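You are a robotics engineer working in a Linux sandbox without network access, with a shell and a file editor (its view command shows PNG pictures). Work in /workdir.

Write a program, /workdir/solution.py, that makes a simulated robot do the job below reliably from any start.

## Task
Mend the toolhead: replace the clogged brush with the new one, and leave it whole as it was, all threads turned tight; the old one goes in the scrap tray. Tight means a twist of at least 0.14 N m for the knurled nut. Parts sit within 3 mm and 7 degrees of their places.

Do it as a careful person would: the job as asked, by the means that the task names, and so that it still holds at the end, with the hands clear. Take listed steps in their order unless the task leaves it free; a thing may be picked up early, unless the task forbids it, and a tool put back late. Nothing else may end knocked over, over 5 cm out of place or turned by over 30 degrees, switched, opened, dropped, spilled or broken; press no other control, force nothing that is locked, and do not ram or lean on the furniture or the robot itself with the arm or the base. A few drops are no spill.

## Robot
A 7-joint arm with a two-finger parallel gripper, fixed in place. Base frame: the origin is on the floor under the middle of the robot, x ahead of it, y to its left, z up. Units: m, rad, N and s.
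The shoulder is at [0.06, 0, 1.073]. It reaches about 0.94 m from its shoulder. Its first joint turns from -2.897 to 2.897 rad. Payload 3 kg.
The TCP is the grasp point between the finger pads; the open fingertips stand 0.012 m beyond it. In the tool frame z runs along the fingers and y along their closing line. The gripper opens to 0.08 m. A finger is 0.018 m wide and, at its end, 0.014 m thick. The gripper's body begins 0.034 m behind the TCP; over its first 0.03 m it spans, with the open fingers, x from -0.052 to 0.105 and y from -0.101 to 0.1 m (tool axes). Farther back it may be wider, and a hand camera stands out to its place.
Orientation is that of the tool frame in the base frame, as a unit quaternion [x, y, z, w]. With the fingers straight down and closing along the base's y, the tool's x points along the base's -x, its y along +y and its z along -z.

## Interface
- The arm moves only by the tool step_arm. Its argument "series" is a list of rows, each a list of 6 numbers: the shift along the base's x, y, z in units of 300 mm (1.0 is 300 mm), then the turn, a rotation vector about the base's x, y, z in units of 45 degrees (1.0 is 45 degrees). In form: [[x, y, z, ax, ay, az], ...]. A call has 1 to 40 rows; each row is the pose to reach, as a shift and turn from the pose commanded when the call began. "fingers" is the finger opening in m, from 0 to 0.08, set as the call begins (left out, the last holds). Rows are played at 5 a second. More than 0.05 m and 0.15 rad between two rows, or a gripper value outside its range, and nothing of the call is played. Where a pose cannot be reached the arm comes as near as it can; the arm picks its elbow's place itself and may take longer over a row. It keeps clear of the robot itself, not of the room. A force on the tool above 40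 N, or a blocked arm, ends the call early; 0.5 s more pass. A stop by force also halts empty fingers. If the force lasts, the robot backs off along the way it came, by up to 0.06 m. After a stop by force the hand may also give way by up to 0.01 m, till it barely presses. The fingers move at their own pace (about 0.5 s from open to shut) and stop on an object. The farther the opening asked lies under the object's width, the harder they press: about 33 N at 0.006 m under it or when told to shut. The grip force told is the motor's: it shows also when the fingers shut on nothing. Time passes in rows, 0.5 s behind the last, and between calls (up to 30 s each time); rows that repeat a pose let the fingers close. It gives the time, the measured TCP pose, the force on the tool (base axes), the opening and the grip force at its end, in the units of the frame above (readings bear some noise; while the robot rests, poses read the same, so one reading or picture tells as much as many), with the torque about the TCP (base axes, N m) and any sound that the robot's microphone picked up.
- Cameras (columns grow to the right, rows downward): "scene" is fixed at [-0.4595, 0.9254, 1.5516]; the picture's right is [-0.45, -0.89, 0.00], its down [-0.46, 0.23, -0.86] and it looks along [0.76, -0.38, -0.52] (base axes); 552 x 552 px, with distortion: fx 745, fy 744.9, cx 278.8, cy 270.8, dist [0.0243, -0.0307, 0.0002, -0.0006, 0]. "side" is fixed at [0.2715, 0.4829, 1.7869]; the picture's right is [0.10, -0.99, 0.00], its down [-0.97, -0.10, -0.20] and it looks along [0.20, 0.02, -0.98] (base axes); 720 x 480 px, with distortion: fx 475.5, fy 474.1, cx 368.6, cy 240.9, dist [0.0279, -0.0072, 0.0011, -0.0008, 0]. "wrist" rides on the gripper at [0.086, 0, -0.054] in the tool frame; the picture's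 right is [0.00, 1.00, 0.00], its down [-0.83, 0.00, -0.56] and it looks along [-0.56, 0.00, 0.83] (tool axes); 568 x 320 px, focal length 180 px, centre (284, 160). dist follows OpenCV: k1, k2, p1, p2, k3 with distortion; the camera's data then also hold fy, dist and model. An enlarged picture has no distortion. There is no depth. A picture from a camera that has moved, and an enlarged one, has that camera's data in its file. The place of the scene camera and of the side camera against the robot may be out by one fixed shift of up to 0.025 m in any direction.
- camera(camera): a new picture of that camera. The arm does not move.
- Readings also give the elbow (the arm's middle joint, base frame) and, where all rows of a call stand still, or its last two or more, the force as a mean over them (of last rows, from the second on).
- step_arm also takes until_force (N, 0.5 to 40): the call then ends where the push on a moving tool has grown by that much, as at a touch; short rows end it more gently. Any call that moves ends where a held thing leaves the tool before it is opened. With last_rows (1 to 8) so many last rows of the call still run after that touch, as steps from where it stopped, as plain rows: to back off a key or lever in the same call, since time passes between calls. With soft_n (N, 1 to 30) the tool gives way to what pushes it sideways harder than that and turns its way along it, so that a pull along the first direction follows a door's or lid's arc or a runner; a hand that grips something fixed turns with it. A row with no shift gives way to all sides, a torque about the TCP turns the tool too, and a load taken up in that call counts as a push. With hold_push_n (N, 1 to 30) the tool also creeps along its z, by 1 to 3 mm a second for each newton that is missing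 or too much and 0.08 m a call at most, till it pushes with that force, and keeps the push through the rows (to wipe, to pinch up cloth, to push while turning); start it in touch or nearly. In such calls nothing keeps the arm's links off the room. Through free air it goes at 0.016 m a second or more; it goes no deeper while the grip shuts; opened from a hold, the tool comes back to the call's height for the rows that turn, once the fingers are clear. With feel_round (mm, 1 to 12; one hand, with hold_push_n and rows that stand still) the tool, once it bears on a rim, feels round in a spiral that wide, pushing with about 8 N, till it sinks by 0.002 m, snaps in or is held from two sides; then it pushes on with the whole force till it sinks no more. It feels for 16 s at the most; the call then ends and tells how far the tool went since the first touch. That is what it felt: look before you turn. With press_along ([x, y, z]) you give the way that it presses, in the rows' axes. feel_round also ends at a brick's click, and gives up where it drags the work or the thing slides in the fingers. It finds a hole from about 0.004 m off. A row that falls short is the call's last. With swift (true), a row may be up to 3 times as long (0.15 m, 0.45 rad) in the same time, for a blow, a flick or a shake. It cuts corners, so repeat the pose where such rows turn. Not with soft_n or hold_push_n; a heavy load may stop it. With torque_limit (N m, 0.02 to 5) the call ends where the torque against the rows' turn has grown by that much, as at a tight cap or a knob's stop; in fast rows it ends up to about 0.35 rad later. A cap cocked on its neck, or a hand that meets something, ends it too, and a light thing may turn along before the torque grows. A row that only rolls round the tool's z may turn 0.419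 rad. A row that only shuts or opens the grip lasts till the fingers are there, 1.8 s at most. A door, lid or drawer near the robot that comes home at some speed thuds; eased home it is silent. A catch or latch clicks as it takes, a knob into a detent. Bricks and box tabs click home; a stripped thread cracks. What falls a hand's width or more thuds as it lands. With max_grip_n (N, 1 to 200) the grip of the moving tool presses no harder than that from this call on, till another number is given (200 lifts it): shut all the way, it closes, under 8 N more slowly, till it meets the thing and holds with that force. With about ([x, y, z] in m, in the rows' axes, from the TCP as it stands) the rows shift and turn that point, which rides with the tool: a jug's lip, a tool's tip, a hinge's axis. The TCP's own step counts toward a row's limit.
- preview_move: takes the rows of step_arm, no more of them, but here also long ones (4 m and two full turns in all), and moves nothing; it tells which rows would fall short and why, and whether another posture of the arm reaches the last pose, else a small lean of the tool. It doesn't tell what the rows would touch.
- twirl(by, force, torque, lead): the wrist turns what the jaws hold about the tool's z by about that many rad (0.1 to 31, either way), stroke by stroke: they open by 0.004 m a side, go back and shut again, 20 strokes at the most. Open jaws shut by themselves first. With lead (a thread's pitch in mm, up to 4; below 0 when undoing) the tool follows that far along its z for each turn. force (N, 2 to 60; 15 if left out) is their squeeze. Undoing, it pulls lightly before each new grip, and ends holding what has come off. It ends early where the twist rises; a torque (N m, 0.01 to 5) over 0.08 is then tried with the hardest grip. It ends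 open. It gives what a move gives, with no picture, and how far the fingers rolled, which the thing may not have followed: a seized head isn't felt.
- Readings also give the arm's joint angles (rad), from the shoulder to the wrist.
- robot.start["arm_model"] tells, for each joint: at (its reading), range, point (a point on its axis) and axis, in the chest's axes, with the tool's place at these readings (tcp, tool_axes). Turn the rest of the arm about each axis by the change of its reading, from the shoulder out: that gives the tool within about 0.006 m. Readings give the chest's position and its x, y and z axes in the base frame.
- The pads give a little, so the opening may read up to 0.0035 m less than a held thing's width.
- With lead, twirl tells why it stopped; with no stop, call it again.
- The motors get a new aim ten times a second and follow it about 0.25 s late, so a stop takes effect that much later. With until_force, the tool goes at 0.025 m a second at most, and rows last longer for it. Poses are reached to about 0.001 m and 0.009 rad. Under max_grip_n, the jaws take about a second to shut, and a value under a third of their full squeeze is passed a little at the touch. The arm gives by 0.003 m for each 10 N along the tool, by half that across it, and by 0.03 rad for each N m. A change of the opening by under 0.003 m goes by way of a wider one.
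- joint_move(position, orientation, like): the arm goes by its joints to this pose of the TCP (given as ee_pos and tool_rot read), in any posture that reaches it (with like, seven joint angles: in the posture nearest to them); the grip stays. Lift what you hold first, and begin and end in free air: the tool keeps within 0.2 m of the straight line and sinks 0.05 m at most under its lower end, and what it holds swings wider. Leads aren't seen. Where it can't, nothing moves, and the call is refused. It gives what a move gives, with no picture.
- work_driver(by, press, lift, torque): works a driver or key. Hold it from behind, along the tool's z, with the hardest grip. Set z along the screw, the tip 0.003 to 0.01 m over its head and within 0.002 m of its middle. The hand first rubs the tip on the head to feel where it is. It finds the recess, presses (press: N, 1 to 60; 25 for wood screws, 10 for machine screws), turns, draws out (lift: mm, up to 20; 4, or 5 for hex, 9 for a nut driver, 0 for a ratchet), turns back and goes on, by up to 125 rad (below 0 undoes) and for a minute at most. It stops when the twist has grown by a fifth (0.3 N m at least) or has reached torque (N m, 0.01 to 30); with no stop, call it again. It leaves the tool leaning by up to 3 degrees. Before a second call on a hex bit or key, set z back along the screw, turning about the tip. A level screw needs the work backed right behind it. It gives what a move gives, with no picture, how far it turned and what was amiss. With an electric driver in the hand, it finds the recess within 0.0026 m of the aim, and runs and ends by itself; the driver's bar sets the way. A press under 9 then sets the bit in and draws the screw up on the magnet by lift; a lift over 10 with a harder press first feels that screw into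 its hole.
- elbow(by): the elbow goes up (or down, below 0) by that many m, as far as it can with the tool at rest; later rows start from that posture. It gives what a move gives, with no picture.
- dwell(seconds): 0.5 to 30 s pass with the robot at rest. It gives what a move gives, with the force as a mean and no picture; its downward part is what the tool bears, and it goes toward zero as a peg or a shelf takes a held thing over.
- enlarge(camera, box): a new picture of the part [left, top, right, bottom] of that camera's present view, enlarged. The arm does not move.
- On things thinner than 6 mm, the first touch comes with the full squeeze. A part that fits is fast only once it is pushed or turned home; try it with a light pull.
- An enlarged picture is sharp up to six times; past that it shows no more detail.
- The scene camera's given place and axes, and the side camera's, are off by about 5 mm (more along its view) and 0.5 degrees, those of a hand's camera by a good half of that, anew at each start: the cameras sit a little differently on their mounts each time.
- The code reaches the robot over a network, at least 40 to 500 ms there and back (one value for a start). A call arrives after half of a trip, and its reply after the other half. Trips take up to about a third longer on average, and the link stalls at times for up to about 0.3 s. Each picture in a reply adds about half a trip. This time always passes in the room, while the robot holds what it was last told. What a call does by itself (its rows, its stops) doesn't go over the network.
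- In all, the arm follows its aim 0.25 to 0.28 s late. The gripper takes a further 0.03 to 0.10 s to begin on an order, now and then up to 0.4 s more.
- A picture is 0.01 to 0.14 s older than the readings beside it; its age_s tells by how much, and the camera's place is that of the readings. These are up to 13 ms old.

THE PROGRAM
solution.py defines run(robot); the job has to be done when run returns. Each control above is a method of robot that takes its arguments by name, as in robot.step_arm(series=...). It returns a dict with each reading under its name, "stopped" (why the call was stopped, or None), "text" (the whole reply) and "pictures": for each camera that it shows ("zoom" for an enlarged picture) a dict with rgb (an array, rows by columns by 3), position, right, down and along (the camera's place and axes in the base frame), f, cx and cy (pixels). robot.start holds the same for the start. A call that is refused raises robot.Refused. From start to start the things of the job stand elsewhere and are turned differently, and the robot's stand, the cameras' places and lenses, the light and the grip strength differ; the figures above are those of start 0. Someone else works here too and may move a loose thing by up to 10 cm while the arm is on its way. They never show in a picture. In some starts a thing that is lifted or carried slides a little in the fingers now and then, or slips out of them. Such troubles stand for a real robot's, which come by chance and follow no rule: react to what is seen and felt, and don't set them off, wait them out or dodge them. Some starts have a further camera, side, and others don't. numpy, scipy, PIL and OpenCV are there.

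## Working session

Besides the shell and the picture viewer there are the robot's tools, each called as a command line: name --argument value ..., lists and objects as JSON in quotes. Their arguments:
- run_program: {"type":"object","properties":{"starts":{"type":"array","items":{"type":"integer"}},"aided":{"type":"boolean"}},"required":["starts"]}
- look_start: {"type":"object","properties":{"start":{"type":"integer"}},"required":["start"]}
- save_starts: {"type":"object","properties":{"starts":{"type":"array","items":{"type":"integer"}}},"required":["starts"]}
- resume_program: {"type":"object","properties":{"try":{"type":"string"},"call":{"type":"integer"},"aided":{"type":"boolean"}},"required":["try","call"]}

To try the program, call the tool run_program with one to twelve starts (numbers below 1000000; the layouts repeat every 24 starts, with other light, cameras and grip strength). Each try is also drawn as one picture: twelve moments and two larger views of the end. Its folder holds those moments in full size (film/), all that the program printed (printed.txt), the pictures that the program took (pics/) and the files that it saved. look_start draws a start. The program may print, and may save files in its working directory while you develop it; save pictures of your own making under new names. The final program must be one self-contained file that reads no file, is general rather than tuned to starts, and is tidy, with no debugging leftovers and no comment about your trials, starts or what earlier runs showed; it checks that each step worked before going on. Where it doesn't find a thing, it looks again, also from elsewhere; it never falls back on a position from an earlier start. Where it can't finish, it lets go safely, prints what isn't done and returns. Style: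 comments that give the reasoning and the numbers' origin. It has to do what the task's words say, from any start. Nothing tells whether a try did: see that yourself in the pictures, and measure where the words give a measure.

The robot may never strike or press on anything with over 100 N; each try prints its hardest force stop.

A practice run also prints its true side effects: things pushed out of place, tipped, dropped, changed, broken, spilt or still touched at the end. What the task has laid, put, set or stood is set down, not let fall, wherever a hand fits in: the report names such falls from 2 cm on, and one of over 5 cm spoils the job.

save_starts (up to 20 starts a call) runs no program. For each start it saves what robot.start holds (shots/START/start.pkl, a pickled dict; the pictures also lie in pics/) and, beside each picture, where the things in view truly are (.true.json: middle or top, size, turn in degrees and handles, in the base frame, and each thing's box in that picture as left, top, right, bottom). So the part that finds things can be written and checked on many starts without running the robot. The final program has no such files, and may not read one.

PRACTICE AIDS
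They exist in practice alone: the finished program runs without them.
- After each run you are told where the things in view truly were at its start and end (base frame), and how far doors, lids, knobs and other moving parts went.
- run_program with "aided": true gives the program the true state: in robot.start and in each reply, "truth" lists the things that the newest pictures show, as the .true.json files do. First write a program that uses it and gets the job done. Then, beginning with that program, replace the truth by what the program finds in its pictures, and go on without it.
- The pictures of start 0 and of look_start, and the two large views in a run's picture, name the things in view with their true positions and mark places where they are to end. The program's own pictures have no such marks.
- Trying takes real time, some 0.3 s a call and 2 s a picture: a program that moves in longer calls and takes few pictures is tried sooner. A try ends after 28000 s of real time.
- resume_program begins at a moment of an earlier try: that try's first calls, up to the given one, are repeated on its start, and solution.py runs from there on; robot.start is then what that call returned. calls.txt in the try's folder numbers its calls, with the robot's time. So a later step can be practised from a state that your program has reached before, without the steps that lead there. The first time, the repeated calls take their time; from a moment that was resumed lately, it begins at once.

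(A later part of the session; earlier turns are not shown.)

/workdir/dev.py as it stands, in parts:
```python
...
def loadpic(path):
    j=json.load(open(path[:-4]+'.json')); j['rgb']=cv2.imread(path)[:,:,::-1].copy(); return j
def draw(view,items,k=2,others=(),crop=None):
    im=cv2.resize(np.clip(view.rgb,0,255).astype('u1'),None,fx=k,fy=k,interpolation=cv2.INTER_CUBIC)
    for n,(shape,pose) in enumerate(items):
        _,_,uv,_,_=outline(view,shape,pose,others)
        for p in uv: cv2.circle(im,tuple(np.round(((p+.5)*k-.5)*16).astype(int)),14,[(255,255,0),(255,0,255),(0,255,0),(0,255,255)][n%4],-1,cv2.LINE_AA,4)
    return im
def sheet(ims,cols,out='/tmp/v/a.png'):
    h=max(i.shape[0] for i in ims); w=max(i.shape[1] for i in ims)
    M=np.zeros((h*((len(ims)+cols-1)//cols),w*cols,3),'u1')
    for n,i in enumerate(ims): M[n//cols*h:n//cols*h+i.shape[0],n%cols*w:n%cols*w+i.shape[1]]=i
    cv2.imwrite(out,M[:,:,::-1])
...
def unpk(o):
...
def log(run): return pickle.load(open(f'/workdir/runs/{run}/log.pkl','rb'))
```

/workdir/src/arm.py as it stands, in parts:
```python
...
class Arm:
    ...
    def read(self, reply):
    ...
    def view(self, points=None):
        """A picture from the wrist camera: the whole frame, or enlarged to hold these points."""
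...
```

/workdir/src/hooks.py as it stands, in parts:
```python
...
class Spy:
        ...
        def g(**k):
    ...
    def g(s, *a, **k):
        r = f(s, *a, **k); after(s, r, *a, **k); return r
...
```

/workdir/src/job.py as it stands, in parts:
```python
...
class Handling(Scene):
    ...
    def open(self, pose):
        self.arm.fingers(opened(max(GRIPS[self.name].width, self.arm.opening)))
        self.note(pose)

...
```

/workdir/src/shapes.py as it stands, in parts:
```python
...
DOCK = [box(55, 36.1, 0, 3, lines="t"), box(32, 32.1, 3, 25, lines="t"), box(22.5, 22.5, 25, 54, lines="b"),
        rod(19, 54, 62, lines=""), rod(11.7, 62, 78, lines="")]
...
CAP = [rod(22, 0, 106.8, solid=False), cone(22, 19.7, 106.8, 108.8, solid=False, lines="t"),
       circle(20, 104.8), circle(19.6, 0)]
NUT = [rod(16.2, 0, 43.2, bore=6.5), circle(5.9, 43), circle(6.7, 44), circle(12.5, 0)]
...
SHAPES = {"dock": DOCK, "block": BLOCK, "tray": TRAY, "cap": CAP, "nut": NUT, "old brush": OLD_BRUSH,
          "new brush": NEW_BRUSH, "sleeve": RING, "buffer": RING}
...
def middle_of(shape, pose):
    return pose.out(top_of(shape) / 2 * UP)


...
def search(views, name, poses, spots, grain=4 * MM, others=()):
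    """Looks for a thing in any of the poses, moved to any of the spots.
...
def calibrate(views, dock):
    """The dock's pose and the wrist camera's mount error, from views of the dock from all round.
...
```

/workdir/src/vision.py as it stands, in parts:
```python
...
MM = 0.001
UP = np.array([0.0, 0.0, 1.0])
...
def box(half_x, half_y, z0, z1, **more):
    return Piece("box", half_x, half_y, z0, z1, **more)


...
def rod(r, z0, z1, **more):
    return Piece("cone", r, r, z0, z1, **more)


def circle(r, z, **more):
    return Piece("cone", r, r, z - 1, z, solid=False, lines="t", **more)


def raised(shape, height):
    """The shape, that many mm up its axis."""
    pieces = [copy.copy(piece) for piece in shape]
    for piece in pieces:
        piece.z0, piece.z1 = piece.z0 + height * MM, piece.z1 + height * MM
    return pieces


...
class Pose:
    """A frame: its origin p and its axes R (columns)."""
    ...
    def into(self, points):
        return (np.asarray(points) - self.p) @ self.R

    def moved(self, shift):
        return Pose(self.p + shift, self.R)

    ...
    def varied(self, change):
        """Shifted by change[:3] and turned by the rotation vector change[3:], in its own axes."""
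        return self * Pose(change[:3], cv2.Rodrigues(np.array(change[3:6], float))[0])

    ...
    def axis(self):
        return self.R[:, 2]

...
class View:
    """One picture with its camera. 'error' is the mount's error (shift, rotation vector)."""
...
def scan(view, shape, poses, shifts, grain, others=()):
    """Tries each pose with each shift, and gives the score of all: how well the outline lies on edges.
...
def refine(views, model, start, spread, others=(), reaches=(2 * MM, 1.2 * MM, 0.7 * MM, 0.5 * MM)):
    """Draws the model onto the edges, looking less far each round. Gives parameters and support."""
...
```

View /tmp/v/a.png

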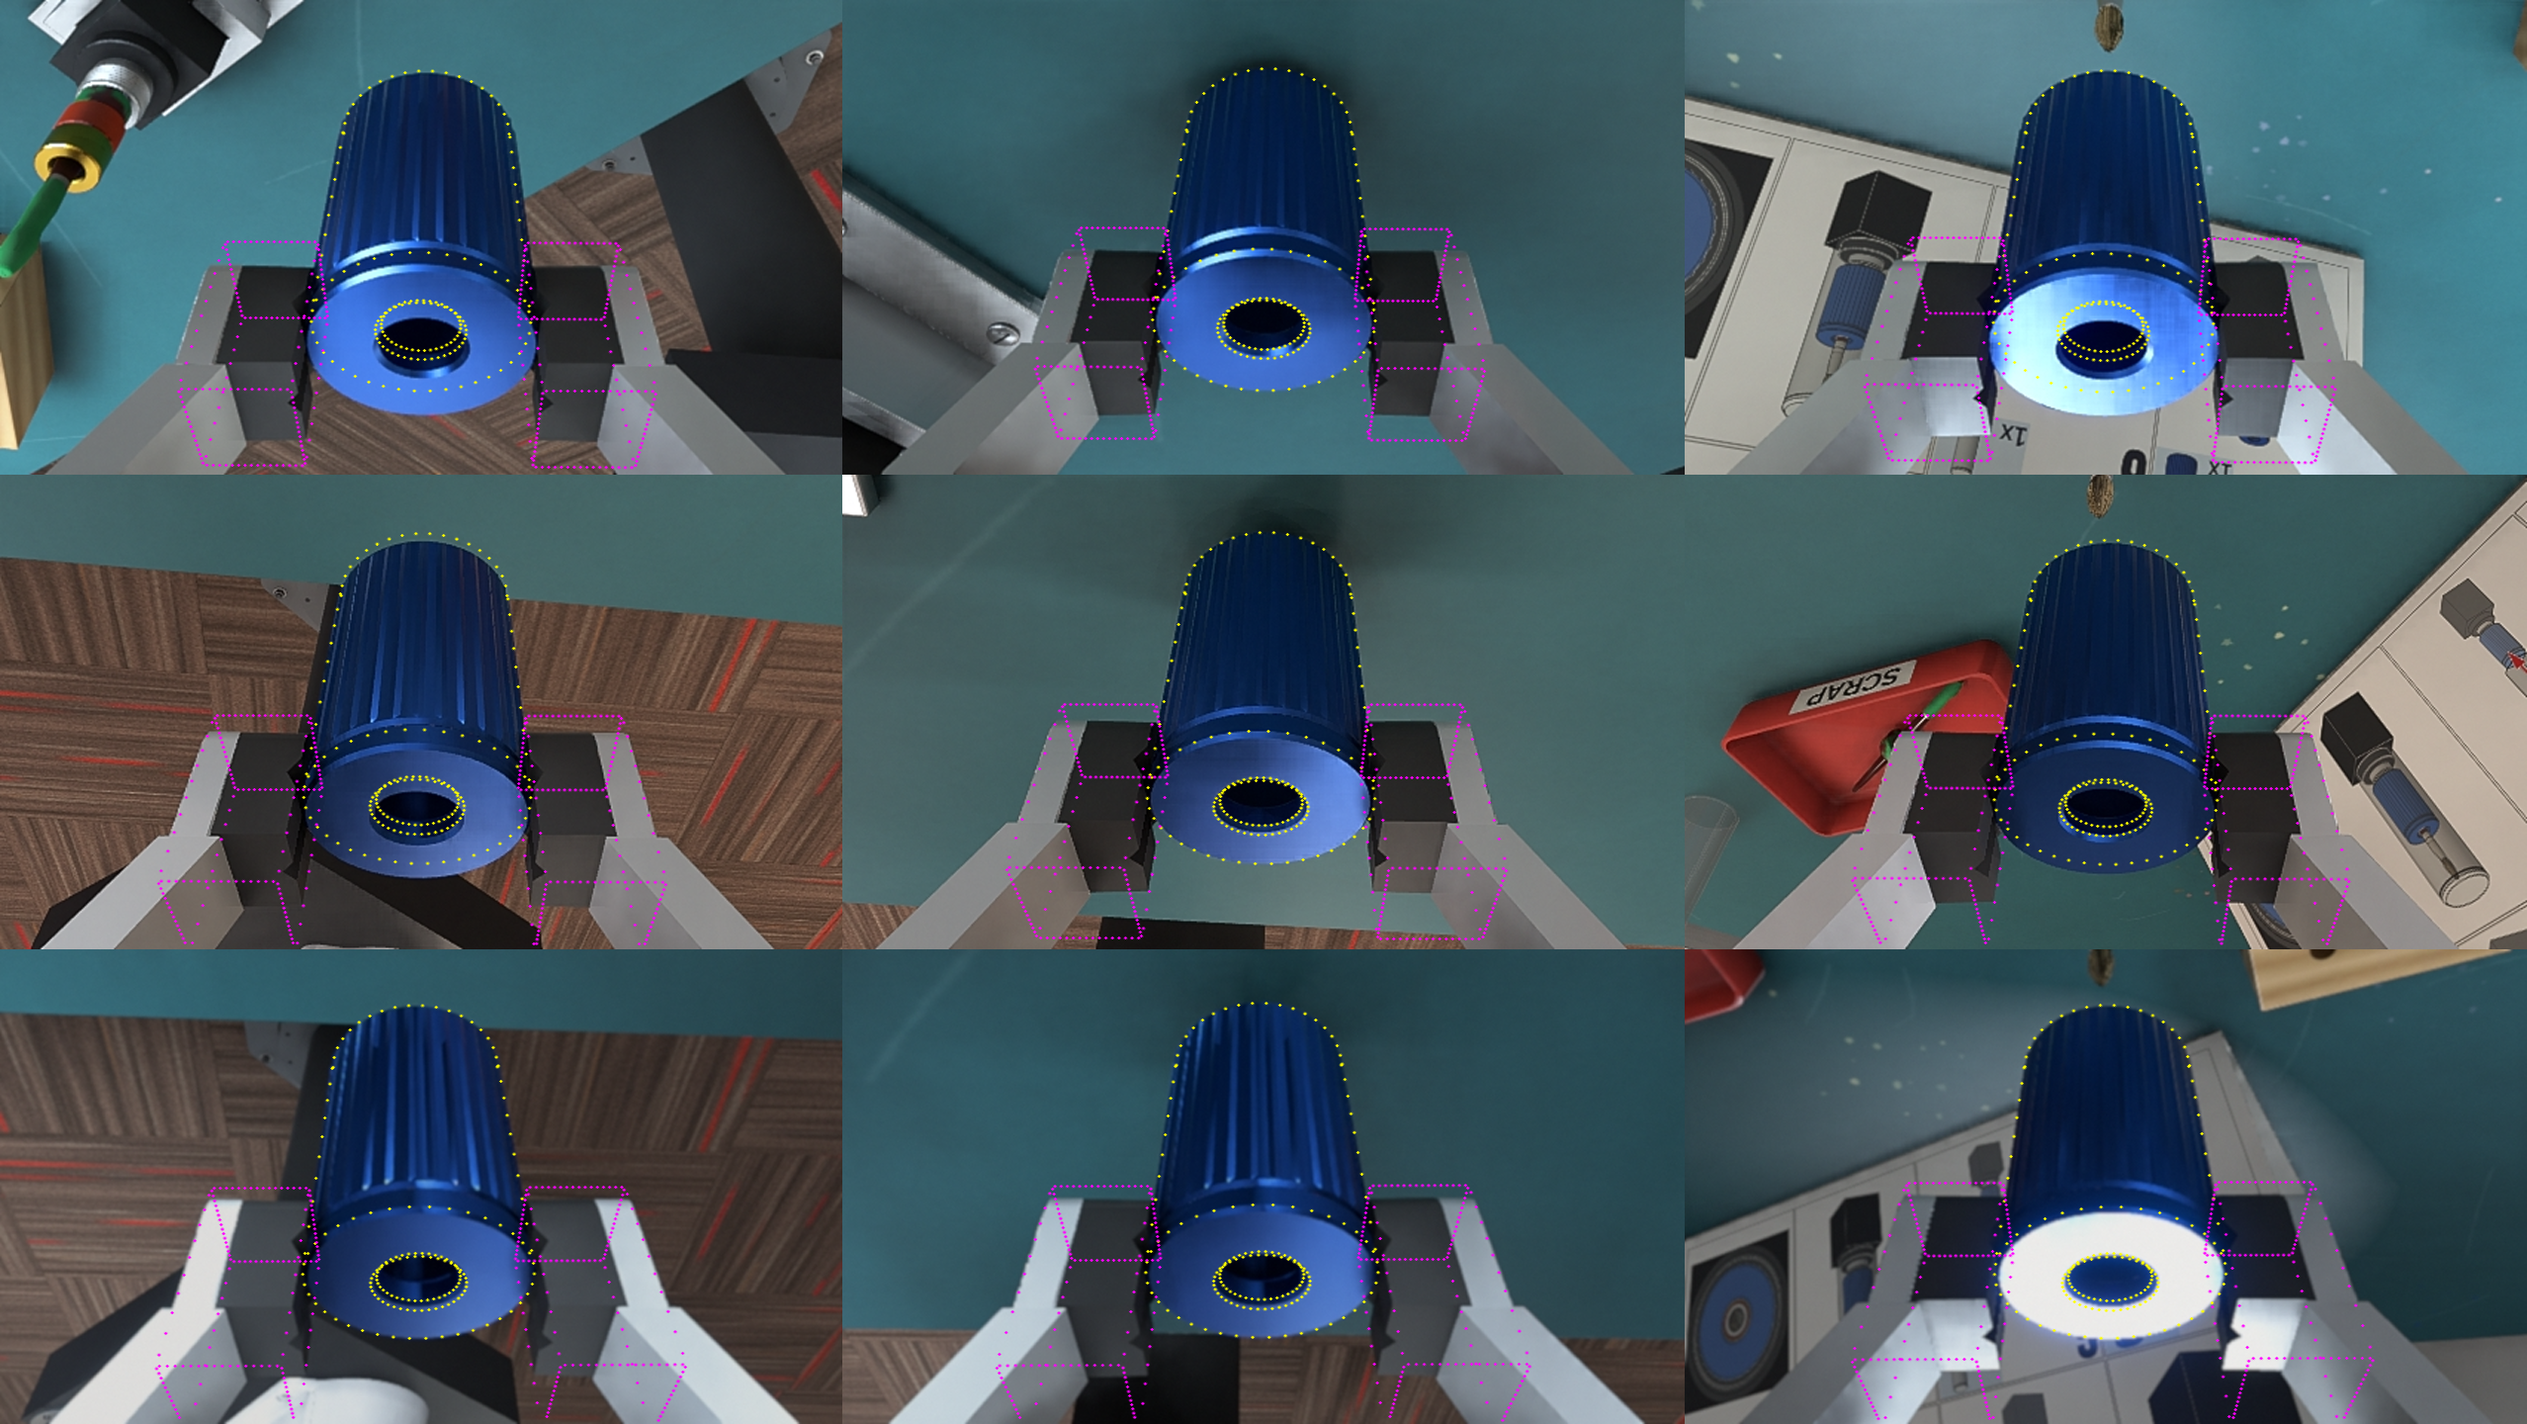

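```bash
cd /workdir; cat > /tmp/e4.py <<'E'
import sys,glob,os; sys.path.insert(0,'/workdir')
exec(open('/workdir/dev.py').read())
def depth(view,shape,pose,others):
    c=middle_of(shape,pose); ray=c-view.camera.p; d=np.linalg.norm(ray); ray/=d
    best=max((refine([view],lambda x:(shape,pose.moved(x),None),ray*k*d,[.01]*3,others) for k in np.arange(-.08,.081,.02)),key=lambda r:r[1])
    return d,best[0]@ray*1e3,best[1]
for run in sys.argv[1:]:
    print(run); L=log(run); places=unpk([o for k,_,o,_ in L if k=='table'][0])[3]
    views=[View(loadpic(f),.08,np.zeros(6)) for f in sorted(glob.glob(f'runs/{run}/pics/*_zoom.png'))[:6]]
    dock,err,fit=calibrate(views,places['dock'])
    for v in views: print('  cal f %4.0f  dock dist %.3f off %5.1f sup %.2f'%(v.f,*depth(v,DOCK+raised([rod(22.5,0,109,lines="")],54),dock,[])),'| cap dist %.3f off %5.1f sup %.2f'%depth(v,CAP,Pose(dock.p+.054*UP),[]))
    for k,n,o,_ in L:
        if k=='measure' and n in ('nut','tray','old brush'):
            vs,old,P,sup,others,parts=unpk(o)
            for v in vs: print('  #%d %s f %4.0f dist %.3f off %5.1f sup %.2f'%(v.no,n,v.f,*depth(v,SHAPES[n],P,others)))
E
export OMP_NUM_THREADS=1; (python /tmp/e4.py 040_start186 > /tmp/p0.txt & python /tmp/e4.py 040_start185 > /tmp/p1.txt; wait); cat /tmp/p?.txt
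```

```text
040_start186
  cal f  789  dock dist 0.316 off   1.8 sup 0.99 | cap dist 0.291 off   0.7 sup 0.78
  cal f  460  dock dist 0.212 off  -0.1 sup 1.00 | cap dist 0.187 off   1.2 sup 0.60
  cal f  458  dock dist 0.213 off  -0.5 sup 0.99 | cap dist 0.189 off  -1.5 sup 0.68
  cal f  457  dock dist 0.214 off  -0.8 sup 1.00 | cap dist 0.190 off   1.0 sup 0.67
  cal f  654  dock dist 0.274 off  -0.1 sup 0.98 | cap dist 0.247 off   1.7 sup 0.67
  cal f  992  dock dist 0.378 off   0.3 sup 0.99 | cap dist 0.352 off  -3.2 sup 0.70
  #68 nut f  768 dist 0.186 off  -1.1 sup 0.94
  #148 nut f  729 dist 0.251 off  -1.5 sup 0.87
  #199 old brush f  423 dist 0.160 off  -0.6 sup 0.89
  #224 tray f  362 dist 0.289 off   5.9 sup 0.95
  #240 old brush f  912 dist 0.298 off  10.8 sup 0.83
  #292 nut f  928 dist 0.250 off   0.1 sup 0.85
  #356 nut f  725 dist 0.177 off  -0.5 sup 0.91
  #360 nut f  729 dist 0.180 off  -0.6 sup 0.92
  #380 nut f  738 dist 0.228 off  -1.4 sup 0.94
  #383 nut f  735 dist 0.228 off  -1.3 sup 0.96
  #460 tray f  605 dist 0.291 off  -0.8 sup 0.85
  #461 old brush f  973 dist 0.294 off  -6.8 sup 0.88
040_start185
  cal f  748  dock dist 0.317 off   0.7 sup 1.00 | cap dist 0.291 off   0.1 sup 0.79
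  cal f  471  dock dist 0.215 off  -0.2 sup 1.00 | cap dist 0.190 off  -0.6 sup 0.66
  cal f  452  dock dist 0.215 off  -0.6 sup 1.00 | cap dist 0.191 off   0.5 sup 0.64
  cal f  467  dock dist 0.217 off  -1.0 sup 1.00 | cap dist 0.193 off   0.9 sup 0.67
  cal f  685  dock dist 0.274 off  -0.0 sup 1.00 | cap dist 0.248 off  -2.7 sup 0.70
  cal f  928  dock dist 0.383 off   0.2 sup 1.00 | cap dist 0.356 off  -1.8 sup 0.77
  #68 nut f  720 dist 0.179 off  -1.7 sup 0.94
  #150 nut f  768 dist 0.243 off  -0.1 sup 0.93
  #203 old brush f  426 dist 0.154 off  -3.5 sup 0.95
  #226 tray f  336 dist 0.282 off   5.4 sup 0.95
  #243 old brush f  778 dist 0.286 off   9.3 sup 0.89
  #296 nut f  896 dist 0.244 off  -1.1 sup 0.94
  #324 nut f  888 dist 0.275 off  -1.3 sup 0.95
  #327 nut f  881 dist 0.279 off  -1.5 sup 0.97
  #331 nut f  886 dist 0.243 off   0.2 sup 0.94
  #379 nut f  694 dist 0.176 off  -1.4 sup 0.96
  #383 nut f  690 dist 0.174 off  -0.9 sup 0.95
  #400 nut f  710 dist 0.220 off  -0.6 sup 0.95
  #402 nut f  700 dist 0.222 off  -0.9 sup 0.94
  #463 tray f  439 dist 0.282 off   4.9 sup 0.93
  #464 old brush f  896 dist 0.282 off  -6.8 sup 0.89
```

```bash
cd /workdir; cat > /tmp/e5.py <<'E'
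import sys,glob,os; sys.path.insert(0,'/workdir')
exec(open('/workdir/dev.py').read())
ims=[]
for run in sys.argv[1:]:
    G=[o for k,n,o,_ in log(run) if k=='glance']
    for o in (G[0],[g for g in G if .029<g[0][2]<.033][0]):
        view=unpk(o)[0]; half=o[0][2]/MM/2
        F=[box(9,7,-7,9.5,y=sd*(half+7),solid=False) for sd in (-1,1)]
        view.hand=([],view.tool)
        print(run,o[0][5],o[0][2],o[0][1]['f'],view.tool.into(view.camera.p))
        ims.append(draw(view,[(F,view.tool)],k=4)[4*170:4*290,4*160:4*408])
sheet(ims,2)
E
python /tmp/e5.py 040_start186 040_start185 040_start189
```

```text
040_start186 22 0.08 179.9 [ 0.0947  0.003  -0.0658]
040_start186 133 0.0312 179.9 [ 0.0947  0.003  -0.0658]
040_start185 22 0.08 179.9 [ 0.0895  0.0036 -0.0538]
040_start185 138 0.0315 179.9 [ 0.0895  0.0036 -0.0538]
040_start189 23 0.08 179.9 [ 0.0831 -0.0014 -0.0463]
040_start189 133 0.0312 179.9 [ 0.0831 -0.0014 -0.0463]
```

View /tmp/v/a.png

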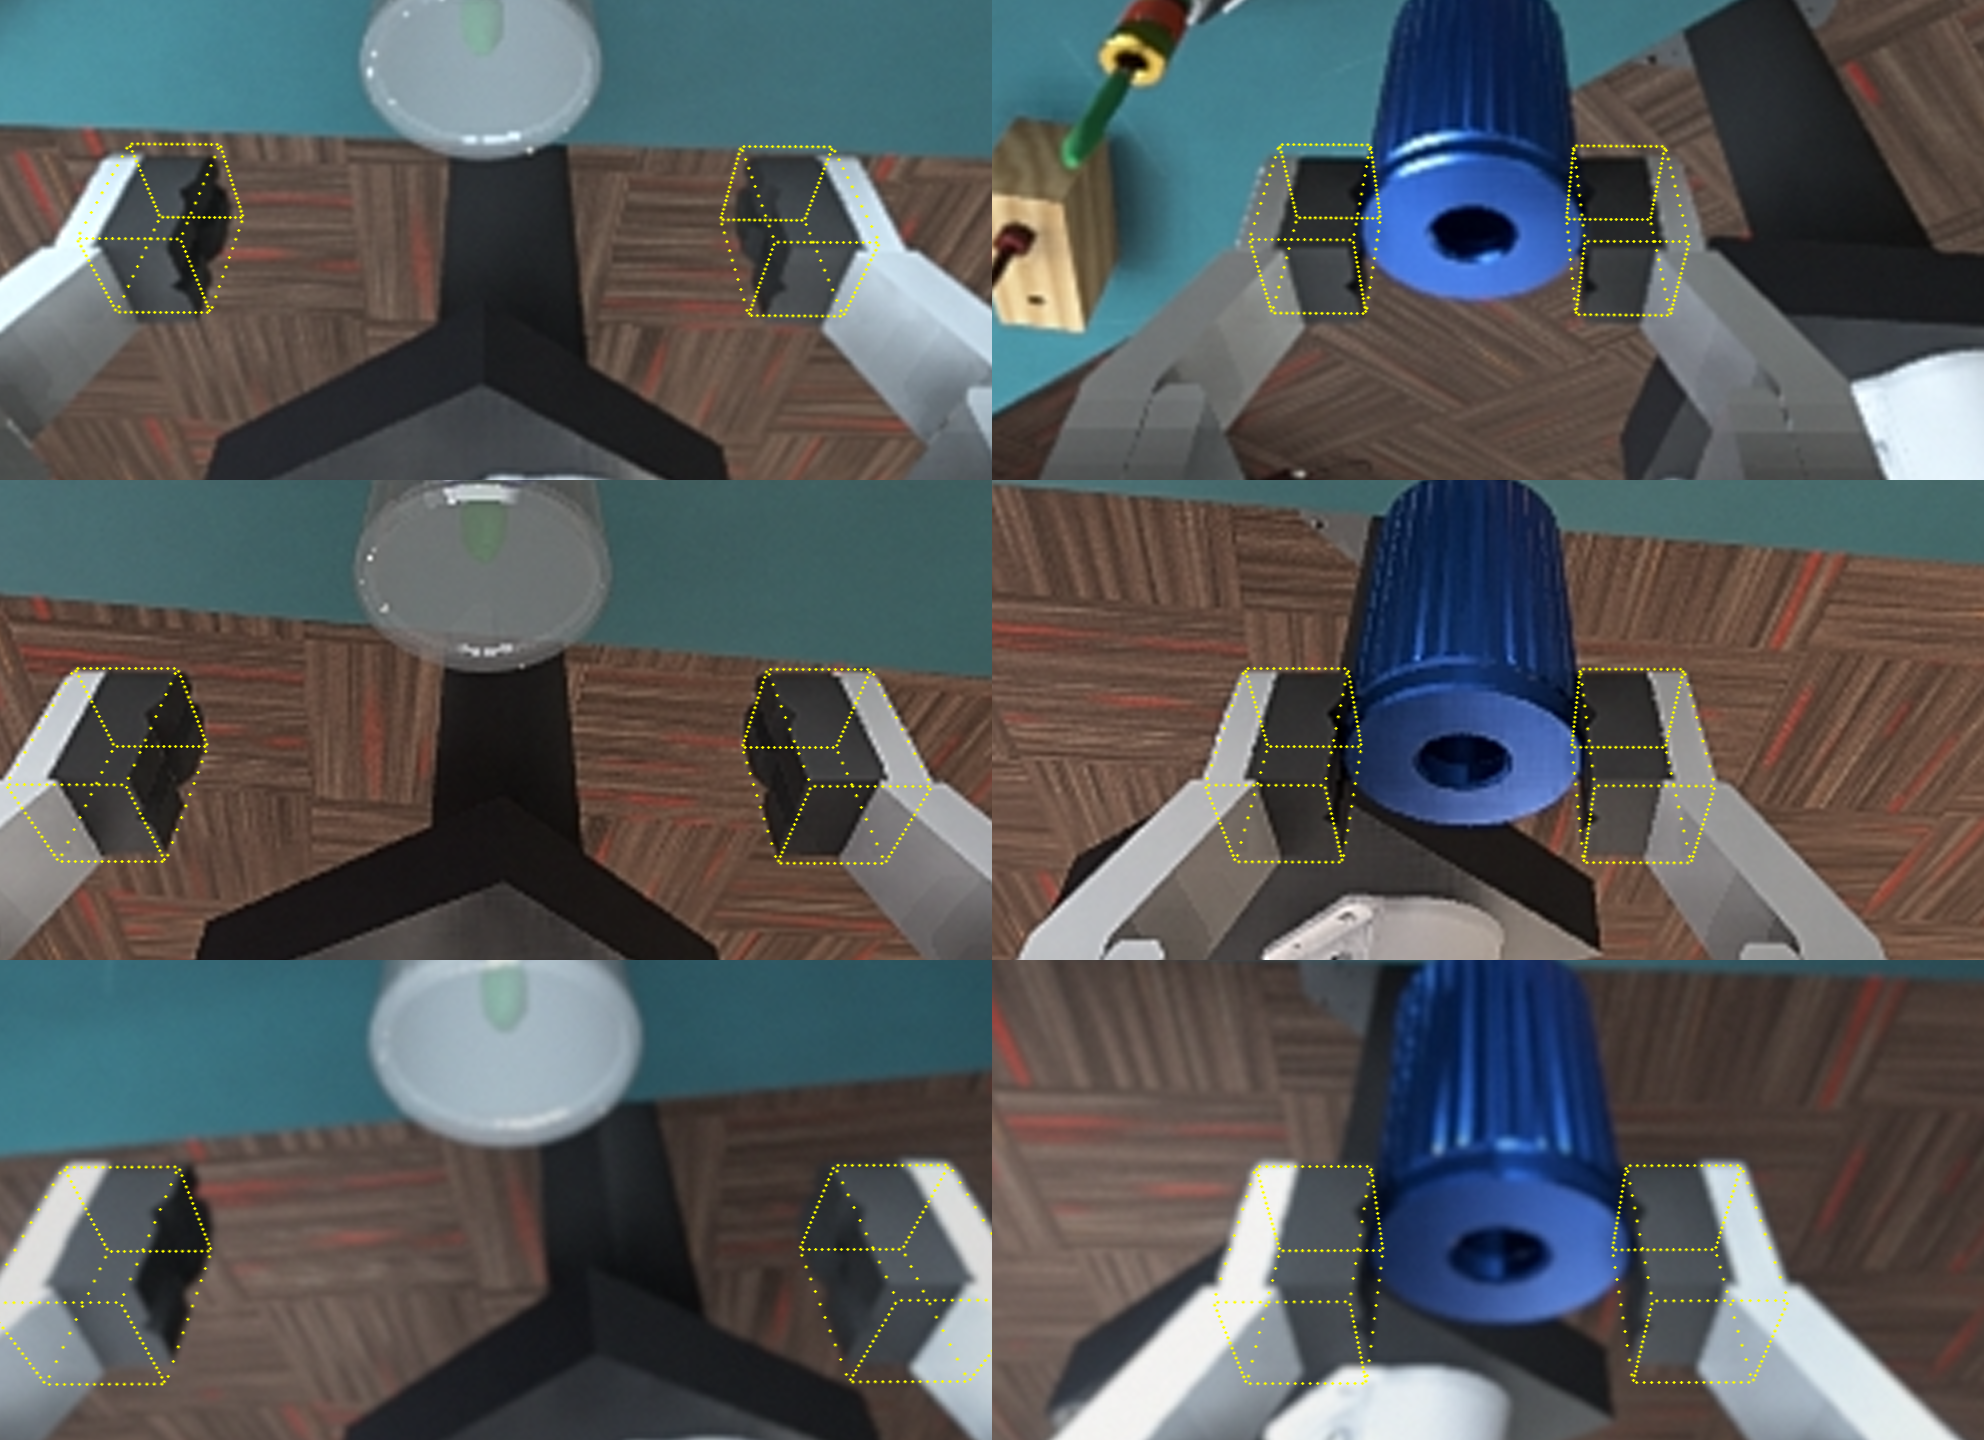

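```bash
cd /workdir; cat > /tmp/e6.py <<'E'
import sys,glob,os; sys.path.insert(0,'/workdir')
exec(open('/workdir/dev.py').read())
def F(opening):
    half=opening/MM/2
    return [box(9,7,-7,9.5,y=sd*(half+7)) for sd in (-1,1)]
def bestz(view,bodies,others=()):
    cam=view.camera; zs=np.arange(-10,12,1.); sc=[]
    for z in zs:
        view.camera=cam.varied([0,0,z*MM,0,0,0])
        sc.append(sum(scan(view,s,[p],np.zeros((1,3)),.3*MM,others)[0,0] for s,p in bodies))
    view.camera=cam; return '%+3.0f (%.2f)'%(zs[np.argmax(sc)],max(sc))
for run in sys.argv[1:]:
    print(run)
    for k,n,o,_ in log(run):
        if k=='glance':
            view,places,inh=unpk(o); w=bestz(view,[(DOCK,places['dock'])],inh)
            a=np.degrees(np.arccos(view.camera.into(places['dock'].p)[2]/np.linalg.norm(view.camera.into(places['dock'].p))))
            view.hand=([],view.tool)
            print('  wide #%d open %.3f dock'%(view.no,o[0][2]),w,'at %.0f deg'%a,'fingers',bestz(view,[(F(o[0][2]),view.tool)],inh))
        if k=='measure' and n=='nut' and len(o[0])==2:
            vs,old,P,sup,others,parts=unpk(o)
            for view,oo in zip(vs,o[0]):
                view.hand=([],view.tool); print('  zoom #%d nut'%view.no,bestz(view,[(NUT,P)]),'fingers',bestz(view,[(F(oo[2]),view.tool)]))
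E
python /tmp/e6.py 040_start186 040_start185
```

```text
040_start186
  wide #22 open 0.080 dock  +1 (0.44) at 15 deg fingers  +6 (0.17)
  wide #23 open 0.080 dock  +1 (0.45) at 15 deg fingers  +6 (0.17)
  wide #45 open 0.043 dock  +2 (0.37) at 46 deg fingers  +3 (0.20)
  wide #48 open 0.043 dock  +2 (0.38) at 47 deg fingers  +3 (0.20)
  wide #67 open 0.068 dock  +1 (0.44) at 14 deg fingers  +4 (0.18)
  wide #133 open 0.031 dock  +1 (0.43) at 20 deg fingers  +3 (0.20)
  wide #150 open 0.056 dock  -4 (0.39) at 6 deg fingers  +4 (0.25)
  wide #173 open 0.020 dock  +2 (0.49) at 29 deg fingers  +3 (0.25)
  wide #198 open 0.045 dock -10 (0.00) at 52 deg fingers  +3 (0.26)
  wide #223 open 0.007 dock -10 (0.00) at 43 deg fingers  +3 (0.21)
  wide #242 open 0.032 dock  +1 (0.47) at 48 deg fingers  +3 (0.29)
  wide #263 open 0.006 dock  +0 (0.45) at 19 deg fingers  +3 (0.20)
  wide #264 open 0.006 dock  +0 (0.44) at 19 deg fingers  +3 (0.20)
  wide #288 open 0.031 dock  +3 (0.47) at 19 deg fingers  +3 (0.26)
  wide #291 open 0.031 dock  +2 (0.46) at 19 deg fingers  +3 (0.26)
  wide #313 open 0.031 dock  +0 (0.48) at 17 deg fingers  +4 (0.25)
  wide #314 open 0.031 dock  +0 (0.47) at 17 deg fingers  +4 (0.25)
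  wide #359 open 0.056 dock  +1 (0.46) at 14 deg fingers  +3 (0.23)
  zoom #380 nut  -1 (0.39) fingers  +6 (0.51)
  zoom #383 nut  +0 (0.45) fingers  +6 (0.46)
  wide #385 open 0.055 dock -10 (0.00) at 80 deg fingers  +5 (0.19)
  wide #386 open 0.055 dock -10 (0.00) at 80 deg fingers  +5 (0.19)
  wide #407 open 0.042 dock  -1 (0.42) at 19 deg fingers  +7 (0.20)
  wide #459 open 0.068 dock  +2 (0.50) at 55 deg fingers  +4 (0.17)
040_start185
  wide #22 open 0.080 dock  +1 (0.44) at 14 deg fingers  -1 (0.25)
  wide #23 open 0.080 dock  +1 (0.43) at 14 deg fingers  -1 (0.25)
  wide #45 open 0.043 dock  +2 (0.42) at 48 deg fingers  -1 (0.20)
  wide #48 open 0.043 dock  +2 (0.40) at 48 deg fingers  -1 (0.21)
  wide #67 open 0.068 dock  +2 (0.40) at 14 deg fingers  -1 (0.23)
  wide #138 open 0.032 dock  +1 (0.52) at 36 deg fingers  -1 (0.23)
  wide #153 open 0.055 dock  +0 (0.46) at 6 deg fingers  -1 (0.28)
  wide #174 open 0.021 dock  +3 (0.48) at 17 deg fingers  -1 (0.28)
  wide #202 open 0.045 dock -10 (0.00) at 53 deg fingers  -1 (0.29)
  wide #225 open 0.007 dock -10 (0.00) at 43 deg fingers  -1 (0.28)
  wide #246 open 0.033 dock  +1 (0.53) at 34 deg fingers  -1 (0.29)
  wide #270 open 0.006 dock  +0 (0.49) at 20 deg fingers  -1 (0.22)
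  wide #295 open 0.032 dock  +4 (0.48) at 14 deg fingers  -1 (0.27)
  wide #319 open 0.056 dock  +4 (0.45) at 16 deg fingers  -1 (0.25)
  wide #321 open 0.056 dock  +1 (0.48) at 27 deg fingers  -1 (0.21)
  zoom #324 nut  +3 (0.52) fingers -10 (0.00)
  zoom #327 nut  +1 (0.51) fingers -10 (0.00)
  wide #330 open 0.056 dock  +1 (0.54) at 37 deg fingers  -1 (0.19)
  wide #355 open 0.031 dock  -1 (0.50) at 17 deg fingers  -1 (0.22)
  wide #382 open 0.056 dock  +1 (0.49) at 15 deg fingers  -1 (0.25)
  zoom #400 nut  +0 (0.46) fingers  +1 (0.49)
  zoom #402 nut  +0 (0.45) fingers  +1 (0.52)
  wide #405 open 0.055 dock -10 (0.00) at 79 deg fingers  -1 (0.24)
  wide #430 open 0.042 dock  +0 (0.42) at 18 deg fingers  -1 (0.23)
  wide #462 open 0.068 dock  +2 (0.50) at 52 deg fingers  -1 (0.19)
```

```bash
cd /workdir; cat > /tmp/e7.py <<'E'
import glob,re,numpy as np,collections
S=collections.defaultdict(list)
for f in sorted(glob.glob('runs/0[34]*/log.txt')):
    if f[5:8]<'032': continue
    T=open(f).read()
    for blk in T.split('\n== ')[1:]:
        step=blk.split(' call')[0]
        if step not in ('nut_on','cap_on','rings_on','brush_in','park nut','park cap'): continue
        H=re.findall(r'held .*? sup ([\d.]+) dfoot=\[([^\]]*)\] swing (\S+)',blk); lo=re.search(r'lowered .*? off \[([^\]]*)\]',blk)
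        if not H: continue
        pre=blk[:lo.start()] if lo else blk
        retries=len(re.findall(r'TOUCH *\n +#\d+ held',pre))
        first=pre.split('TOUCH')[0]; H=re.findall(r'held .*? sup ([\d.]+) dfoot=\[([^\]]*)\] swing (\S+)',first)
        d=sum(np.array(h[1].split(),float) for h in H if float(h[0])>.39)+np.zeros(3)
        S[step].append((int(f[5:8]),int(f.split('start')[1].split('/')[0]),retries,*d,*(np.array(lo[1].split(),float) if lo else [np.nan]*3)))
np.set_printoptions(precision=1,suppress=True,linewidth=200)
for k,v in S.items():
    R=np.array(v); print(k,len(R),'retries in',(R[:,2]>0).sum(),'median',np.nanmedian(R[:,3:],0),'pct dz',np.percentile(R[:,5],[2,10,90,98]),'pct dx',np.percentile(R[:,3],[2,10,90,98]))
    print(R[(R[:,2]>0)|(np.abs(R[:,5])>3.5)])
E
python /tmp/e7.py
```

```text
park cap 81 retries in 1 median [ 0.   0.  -0.4 -0.1  0.   0.3] pct dz [-2.9 -1.3  0.1  0.8] pct dx [-2.  -1.1  0.7  1.7]
[[ 32.  105.    0.   -7.1  -0.8   5.5  -0.2   0.1  -5.7]
 [ 36.  117.    1.   -0.4  -0.6  -0.5  -0.2  -0.2   0.7]
 [ 37.  133.    0.    3.3   0.9 -10.9  -0.9   0.4   1.3]
 [ 40.  186.    0.    2.3   0.7  -4.    0.3   0.4   3.9]]
park nut 81 retries in 0 median [ 0.4  0.  -1.5  0.   0.1  1.5] pct dz [-3.4 -2.2 -0.7 -0.1] pct dx [-0.7 -0.4  1.1  1.7]
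[[ 38.  134.    0.    0.4  -0.3  -4.5   0.2   0.6   4.6]
 [ 40.  186.    0.    3.9   0.3  -6.4  -0.4   0.    6.9]]
rings_on 93 retries in 0 median [ 0.1  0.  -0.8 -0.1  0.2  0.7] pct dz [-3.1 -2.   0.1  0.9] pct dx [-1.2 -0.9  1.1  1.6]
[[ 38.  144.    0.   -0.8   0.   -4.8  -1.2   1.4   2.1]
 [ 40.  186.    0.    3.5   0.3  -6.3   0.4   0.6   6.8]]
brush_in 71 retries in 2 median [ 0.1  0.  -0.7  0.1  0.   0.8] pct dz [-4.1 -1.6  0.2  7.6] pct dx [-2.4 -0.7  1.3  2.1]
[[ 32.  103.    0.   -5.    1.3   6.7   0.5  -0.1   5.8]
 [ 35.   85.    1.   -2.7   0.1  -4.2  -1.8  -1.3   0.8]
 [ 36.  111.    0.    0.4  -0.2   9.4  -1.2   0.4   1.9]
 [ 36.  115.    0.   -0.1   0.3   8.2   0.4   0.9   1.1]
 [ 37.  125.    0.    4.3  -1.   -4.    0.2   0.    5.6]
 [ 40.  181.    4.   -0.1   0.3  -4.1  -1.3   0.7   1.6]]
nut_on 82 retries in 16 median [ 0.2  0.  -1.3  0.1  0.   1.3] pct dz [-2.7 -2.4 -0.   0.1] pct dx [-1.1 -0.6  1.4  2.3]
[[ 32.  102.    4.    1.8  -0.2  -0.6   0.7   1.3  -0.2]
 [ 35.   61.    5.    2.   -0.2  -1.2   nan   nan   nan]
 [ 35.   61.    5.    0.1   0.    0.1   nan   nan   nan]
 [ 35.   61.    5.    0.2   0.    0.    nan   nan   nan]
 [ 35.   61.    5.   -0.2   0.    0.1   nan   nan   nan]
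 [ 35.   61.    5.   -0.9   0.1   0.8   nan   nan   nan]
 [ 35.   61.    5.    0.2   0.   -0.1   nan   nan   nan]
 [ 35.   61.    5.    0.2   0.   -0.2   nan   nan   nan]
 [ 35.   61.    5.    0.1   0.   -0.3   nan   nan   nan]
 [ 35.   61.    5.   -0.1   0.    0.1   nan   nan   nan]
 [ 35.   61.    5.   -0.1   0.    0.    nan   nan   nan]
 [ 35.   61.    5.    0.    0.    0.    nan   nan   nan]
 [ 35.   61.    5.    0.    0.    0.1   nan   nan   nan]
 [ 35.   61.    5.    0.1   0.    0.    0.    0.   19.5]
 [ 37.  133.    3.    2.4   0.   -1.9   1.4  -0.1   0.7]
 [ 40.  186.    3.    4.5   0.   -6.6  -0.2  -2.5   6.9]]
cap_on 69 retries in 7 median [-0.4  0.  -0.4  0.1 -0.1  1.7] pct dz [-9.  -1.2  0.1  0.6] pct dx [-1.9 -1.5  0.3  1.5]
[[ 32.   96.    3.    1.8   0.2  -1.6   0.3  -2.4   1.9]
 [ 33.   14.    1.   -1.9   0.3  -0.1  -1.2   0.7   0.8]
 [ 33.   19.    0.   -1.5   0.1 -10.8   0.8   0.3   2.1]
 [ 35.   40.    0.   -1.8  -1.7 -12.7  -0.1   0.3   3.6]
 [ 35.   47.    4.   -0.6  -0.7   0.1   0.4  -1.1   0.7]
 [ 36.  119.    1.   -1.5  -0.7   0.8   2.2  -0.3   0.7]
 [ 37.  128.    1.    0.    0.    0.    1.6   0.4   0.9]
 [ 37.  129.    4.   -0.3  -0.5   0.   -0.4  -1.7   1.3]
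 [ 40.  186.    3.    3.7   0.1  -5.9  -2.2  -0.1  13. ]]
```

```bash
cd /workdir; for r in 032_start103 037_start125 040_start181 035_start85; do echo "--- $r"; sed -n '/== take new brush/,/== take nut/p' runs/$r/log.txt | cut -c1-120 | sed 's/stopped in row//'; done; echo; sed -n '/== park cap/,/== nut_off/p' runs/032_start105/log.txt | cut -c1-120; ls runs/032_start103/log.pkl runs/037_start125/log.pkl runs/035_start85/log.pkl runs/032_start105/log.pkl
```

```text
--- 032_start103
== take new brush call 228 t 431 real 626 cpu 37 
     best cost 1.7 [0.5787 0.6284 0.8435 3.2369 0.3   ]
  #231 at [0.5787 0.6284 0.8435] yaw 185 (rel 135) tilt 32 slack 0.051
  #232 measure new brush ok sup 0.78 [1.   0.96] d=[ 0.7 -0.4 -0. ] err [ 0.4 -1.  -0. ] tilt 0/0
  #244 shut ['new brush', 'buffer', 'sleeve'] w 0.0068 [-0.0516  0.      0.0848] [ 0.52  0.   -0.85]
== brush_in call 252 t 468 real 671 cpu 39 
  #255 at [0.58   0.5091 0.8697] yaw 189 (rel 145) tilt 31 slack 0.150
  #256 measure dock ok sup 0.90  d=[-0.2 -0.3  0. ] err [-0.1 -0.2  0.5] tilt 0/0
  #257 held new brush sup 0.70 dfoot=[-4.4  0.5  6.6] swing 0.028 side -0.005 err [ 1.7 -0.4  6. ] tilt 2/0
  #261 held new brush sup 0.73 dfoot=[-0.6  0.8  0.1] swing 0.003 side -0.010 err [ 1.  -1.   5.5] tilt 0/2
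   #270 step_arm p=[0.5775, 0.5096, 0.8838] w=0.0059/29.6 F=[0.5, -0.8, -0.7]  1: TOUCH 
   #271 step_arm p=[0.5774, 0.5095, 0.8838] w=0.0059/28.7 F=[-0.5, -0.4, 1.4]  1: TOUCH 
  #271 lowered new brush off [ 0.5 -0.1  5.8]
  #275 measure new brush ok sup 0.67 [0.87 0.6 ] d=[-0.9 -0.3 -0. ] err [-0.  -1.5 -0. ] tilt 0/0
== take nut call 275 t 499 real 722 cpu 43 
--- 037_start125
== take new brush call 231 t 446 real 799 cpu 56 
  #235 at [0.4333 0.7838 0.8425] yaw 230 (rel 165) tilt 32 slack 0.020
  #236 measure new brush ok sup 0.94 [1.   0.99] d=[0.7 0.9 0. ] err [ 0.   0.7 -1. ] tilt 0/0
  #245 shut ['new brush', 'buffer', 'sleeve'] w 0.0061 [-0.0525 -0.      0.0841] [ 0.52  0.   -0.85]
== brush_in call 253 t 484 real 848 cpu 60 
  #255 at [0.5084 0.5804 0.8687] yaw 227 (rel 175) tilt 32 slack 0.160
  #256 held new brush sup 0.71 dfoot=[-0.2 -0.4 -0.3] swing 0.007 side 0.002 err [-1.   1.  -0.7] tilt 1/0
  #261 held new brush sup 0.81 dfoot=[ 4.5 -0.6 -3.7] swing -0.006 side 0.008 err [0.3 2.2 4.5] tilt 1/1
   #272 step_arm p=[0.5081, 0.5788, 0.8689] w=0.0061/33.7 F=[0.3, -0.1, 0.7]  1: TOUCH 
   #273 step_arm p=[0.5084, 0.5788, 0.8686] w=0.0061/34.1 F=[0.2, -0.1, 1.1]  1: TOUCH 
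  #273 lowered new brush off [0.2 0.  5.6]
  #277 measure new brush ok sup 0.82 [0.76 0.59] d=[-1.1 -1.1 -0. ] err [-1.   0.8 -1. ] tilt 0/0
== take nut call 277 t 520 real 913 cpu 66 
--- 040_start181
== take new brush call 221 t 452 real 806 cpu 42 
     best cost 1.5 [0.5794 0.5797 0.8687 1.451  0.    ]
     best cost 1.8 [0.4867 0.7947 0.8427 4.1324 0.85  ]
  #224 at [0.4867 0.7947 0.8427] yaw 237 (rel 175) tilt 49 slack 0.008
  #225 measure new brush ok sup 0.81 [0.78 0.98] d=[-3.3  0.3 -0. ] 
  #233 shut ['new brush', 'buffer', 'sleeve'] w 0.0060 [-0.0749  0.      0.0659] [ 0.75  0.   -0.66]
== brush_in call 241 t 488 real 849 cpu 44 
  #243 at [0.5794 0.5796 0.8694] yaw 233 (rel 185) tilt 49 slack 0.135
  #244 held new brush sup 0.93 dfoot=[-0.4  0.1 -3.5] swing 0.057 side -0.001 
  #248 held new brush sup 0.96 dfoot=[ 0.3  0.2 -0.6] swing 0.003 side -0.003 
   #251 step_arm p=[0.5776, 0.5773, 0.9169] w=0.0060/38.1 F=[0.6, -0.8, -0.1]  1: TOUCH 
   #252 step_arm p=[0.5779, 0.5773, 0.916] w=0.0060/38.1 F=[0.7, 0.0, -0.3]  1: TOUCH 
  #254 held new brush sup 0.98 dfoot=[-2.6 -0.5 -0.9] swing 0.024 side -0.001 
   #257 step_arm p=[0.5764, 0.5755, 0.9162] w=0.0060/38.1 F=[0.7, 0.1, -0.3]  1: TOUCH 
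   #258 step_arm p=[0.5765, 0.5759, 0.9157] w=0.0060/37.6 F=[-0.3, 0.2, 0.4]  1: TOUCH 
  #260 held new brush sup 0.98 dfoot=[-0.1 -0.1 -0.3] swing 0.002 side 0.000 
   #264 step_arm p=[0.5797, 0.5765, 0.9172] w=0.0060/38.0 F=[-0.8, -0.1, 1.0]  1: TOUCH 
   #265 step_arm p=[0.5796, 0.5764, 0.9169] w=0.0060/38.3 F=[-1.0, 0.6, 0.8]  1: TOUCH 
  #267 held new brush sup 0.95 dfoot=[-0.2 -0.1 -0.3] swing 0.003 side 0.001 
   #269 step_arm p=[0.5787, 0.5787, 0.9171] w=0.0060/38.0 F=[0.2, -0.6, 0.3]  1: TOUCH 
   #270 step_arm p=[0.5786, 0.5785, 0.9171] w=0.0060/37.9 F=[0.0, 0.5, 0.5]  1: TOUCH 
  #272 held new brush sup 0.92 dfoot=[ 0.3 -0.1 -0.1] swing -0.001 side 0.002 
   #276 step_arm p=[0.5764, 0.5778, 0.9162] w=0.0060/37.8 F=[0.4, 0.4, -0.7]  1: TOUCH 
   #283 step_arm p=[0.5768, 0.5779, 0.8696] w=0.0060/37.9 F=[0.2, 0.1, -0.2]  1: TOUCH 
   #284 step_arm p=[0.5769, 0.5779, 0.8695] w=0.0060/37.4 F=[0.3, 0.1, 0.3]  1: TOUCH 
  #284 lowered new brush off [-1.3  0.7  1.6]
  #289 measure new brush ok sup 0.69 [0.75 0.73] d=[-1.5  1.5  0. ] 
== take nut call 289 t 552 real 984 cpu 50 
--- 035_start85
== take new brush call 245 t 490 real 891 cpu 49 
     best cost 1.5 [0.5802 0.5792 0.868  1.4499 0.    ]
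     best cost 2.0 [0.4879 0.7948 0.842  4.1313 0.85  ]
  #248 at [0.4879 0.7948 0.842 ] yaw 237 (rel 175) tilt 49 slack 0.007
  #249 measure new brush ok sup 0.83 [0.79 0.92] d=[ 0.1 -1.  -0. ] 
  #261 shut ['new brush', 'buffer', 'sleeve'] w 0.0064 [-0.0748  0.      0.0655] [ 0.75  0.   -0.66]
== brush_in call 269 t 530 real 940 cpu 50 
  #272 at [0.5803 0.5793 0.8684] yaw 233 (rel 185) tilt 49 slack 0.134
  #273 measure dock ok sup 1.00  d=[0.  0.4 0. ] 
  #274 held new brush sup 0.97 dfoot=[-2.2 -0.1 -3.6] swing 0.061 side 0.001 
  #280 held new brush sup 0.94 dfoot=[-0.5  0.2 -0.6] swing 0.007 side -0.000 
   #283 step_arm p=[0.579, 0.5774, 0.916] w=0.0064/33.0 F=[-0.7, -0.6, -0.3]  1: TOUCH 
   #284 step_arm p=[0.5792, 0.5771, 0.9156] w=0.0064/33.0 F=[0.0, -0.6, 0.8]  1: TOUCH 
  #286 held new brush sup 0.97 dfoot=[0.1 0.1 0.2] swing -0.002 side 0.001 
   #295 step_arm p=[0.5773, 0.5772, 0.8687] w=0.0064/33.0 F=[-0.5, -0.3, 0.3]  1: TOUCH 
   #296 step_arm p=[0.5773, 0.5771, 0.8686] w=0.0064/33.4 F=[0.9, -1.0, 1.2]  1: TOUCH 
  #296 lowered new brush off [-1.8 -1.3  0.8]
  #302 measure new brush ok sup 0.77 [0.83 0.7 ] d=[-1.  -1.3  0. ] 
== take nut call 302 t 577 real 1014 cpu 54 

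== park cap call 40 t 86 real 153 cpu 22 
  #42 glance moved=False {'tray': 'err [-3.5  5.7  5.6] tilt 0/0'}
  #42 at [0.1752 0.7349 0.8244] yaw 166 (rel 85) tilt -0 slack 0.058
  #43 held cap sup 0.83 dfoot=[-7.  -0.8  5.5] swing 0.006 side 0.006 err [ 1.1 -0.4  0.6] tilt 1/1
  #48 held cap sup 0.80 dfoot=[-0.1 -0.   0. ] swing -0.000 side 0.006 err [ 1.1 -0.3  0.6] tilt 0/0
   #52 step_arm p=[0.1815, 0.7323, 0.8242] w=0.0424/36.0 F=[-0.7, 0.1, 1.2] stopped in row 1: TOUCH 
   #53 step_arm p=[0.1814, 0.7323, 0.8242] w=0.0424/35.8 F=[-0.1, -0.8, 0.8] stopped in row 1: TOUCH 
  #53 lowered cap off [-0.2  0.1 -5.7]
  #56 measure cap ok sup 0.35  d=[ 3.4 -2.1 -0. ] err [ 3.5 -1.2  6.9] tilt 0/0
== nut_off call 56 t 116 real 198 cpu 24 
runs/032_start103/log.pkl
runs/035_start85/log.pkl
runs/037_start125/log.pklls: cannot access 'runs/032_start105/log.pkl': No such file or directory
```

```bash
cd /workdir; cat > /tmp/e8.py <<'E'
import sys,glob,os; sys.path.insert(0,'/workdir')
exec(open('/workdir/dev.py').read())
ims=[]
for run in sys.argv[1:]:
    L=log(run); places=unpk([o for k,_,o,_ in L if k=='table'][0])[3]; print(places['dock'].p)
    for k,n,o,_ in L:
        if k=='held' and n=='new brush':
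            view,shape,held,(P,s)=unpk(o); W=view.tool*P
            print(view.no,'foot',((W.p-places['dock'].p)*1e3).round(1),W.axis.round(3),'tool y',view.tool.R[:,1].round(3),P.p)
            ims.append(draw(view,[(shape,W),([circle(11.7,78),circle(4,78)]+DOCK,places['dock'])],k=1.5,others=[]))
sheet(ims,3)
E
python /tmp/e8.py 040_start181 035_start85
```

```text
[0.5794 0.5797 0.7397]
244 foot [-41.1 -52.5 185.3] [0.039 0.043 0.998] tool y [ 0.802 -0.598 -0.007] [-0.0753  0.0001  0.0624]
248 foot [-1.2 -1.4 89.9] [0.004 0.002 1.   ] tool y [ 0.802 -0.597 -0.004] [-0.075   0.0003  0.0618]
254 foot [-1.7 -2.4 81.3] [0.011 0.022 1.   ] tool y [ 0.802 -0.598  0.003] [-0.0777 -0.0001  0.061 ]
260 foot [-2.8 -1.2 81.4] [ 0.002 -0.002  1.   ] tool y [ 0.802 -0.598 -0.003] [-0.0777 -0.0002  0.0606]
267 foot [ 0.6 -1.1 82.2] [0.005 0.    1.   ] tool y [ 0.802 -0.597 -0.003] [-0.078  -0.0002  0.0603]
272 foot [-0.5  1.1 82.2] [ 0.005 -0.001  1.   ] tool y [ 0.802 -0.598 -0.003] [-0.0777 -0.0004  0.0603]
[0.5802 0.5792 0.739 ]
274 foot [-41.  -54.1 183.7] [0.042 0.047 0.998] tool y [ 0.798 -0.602 -0.004] [-0.0769 -0.0001  0.0619]
280 foot [ 1.9  1.  90.2] [-0.     0.005  1.   ] tool y [ 0.799 -0.602  0.003] [-0.0775  0.      0.0613]
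286 foot [-0.1 -1.  81.1] [-0.     0.004  1.   ] tool y [ 0.799 -0.602  0.003] [-0.0774  0.0001  0.0615]
```

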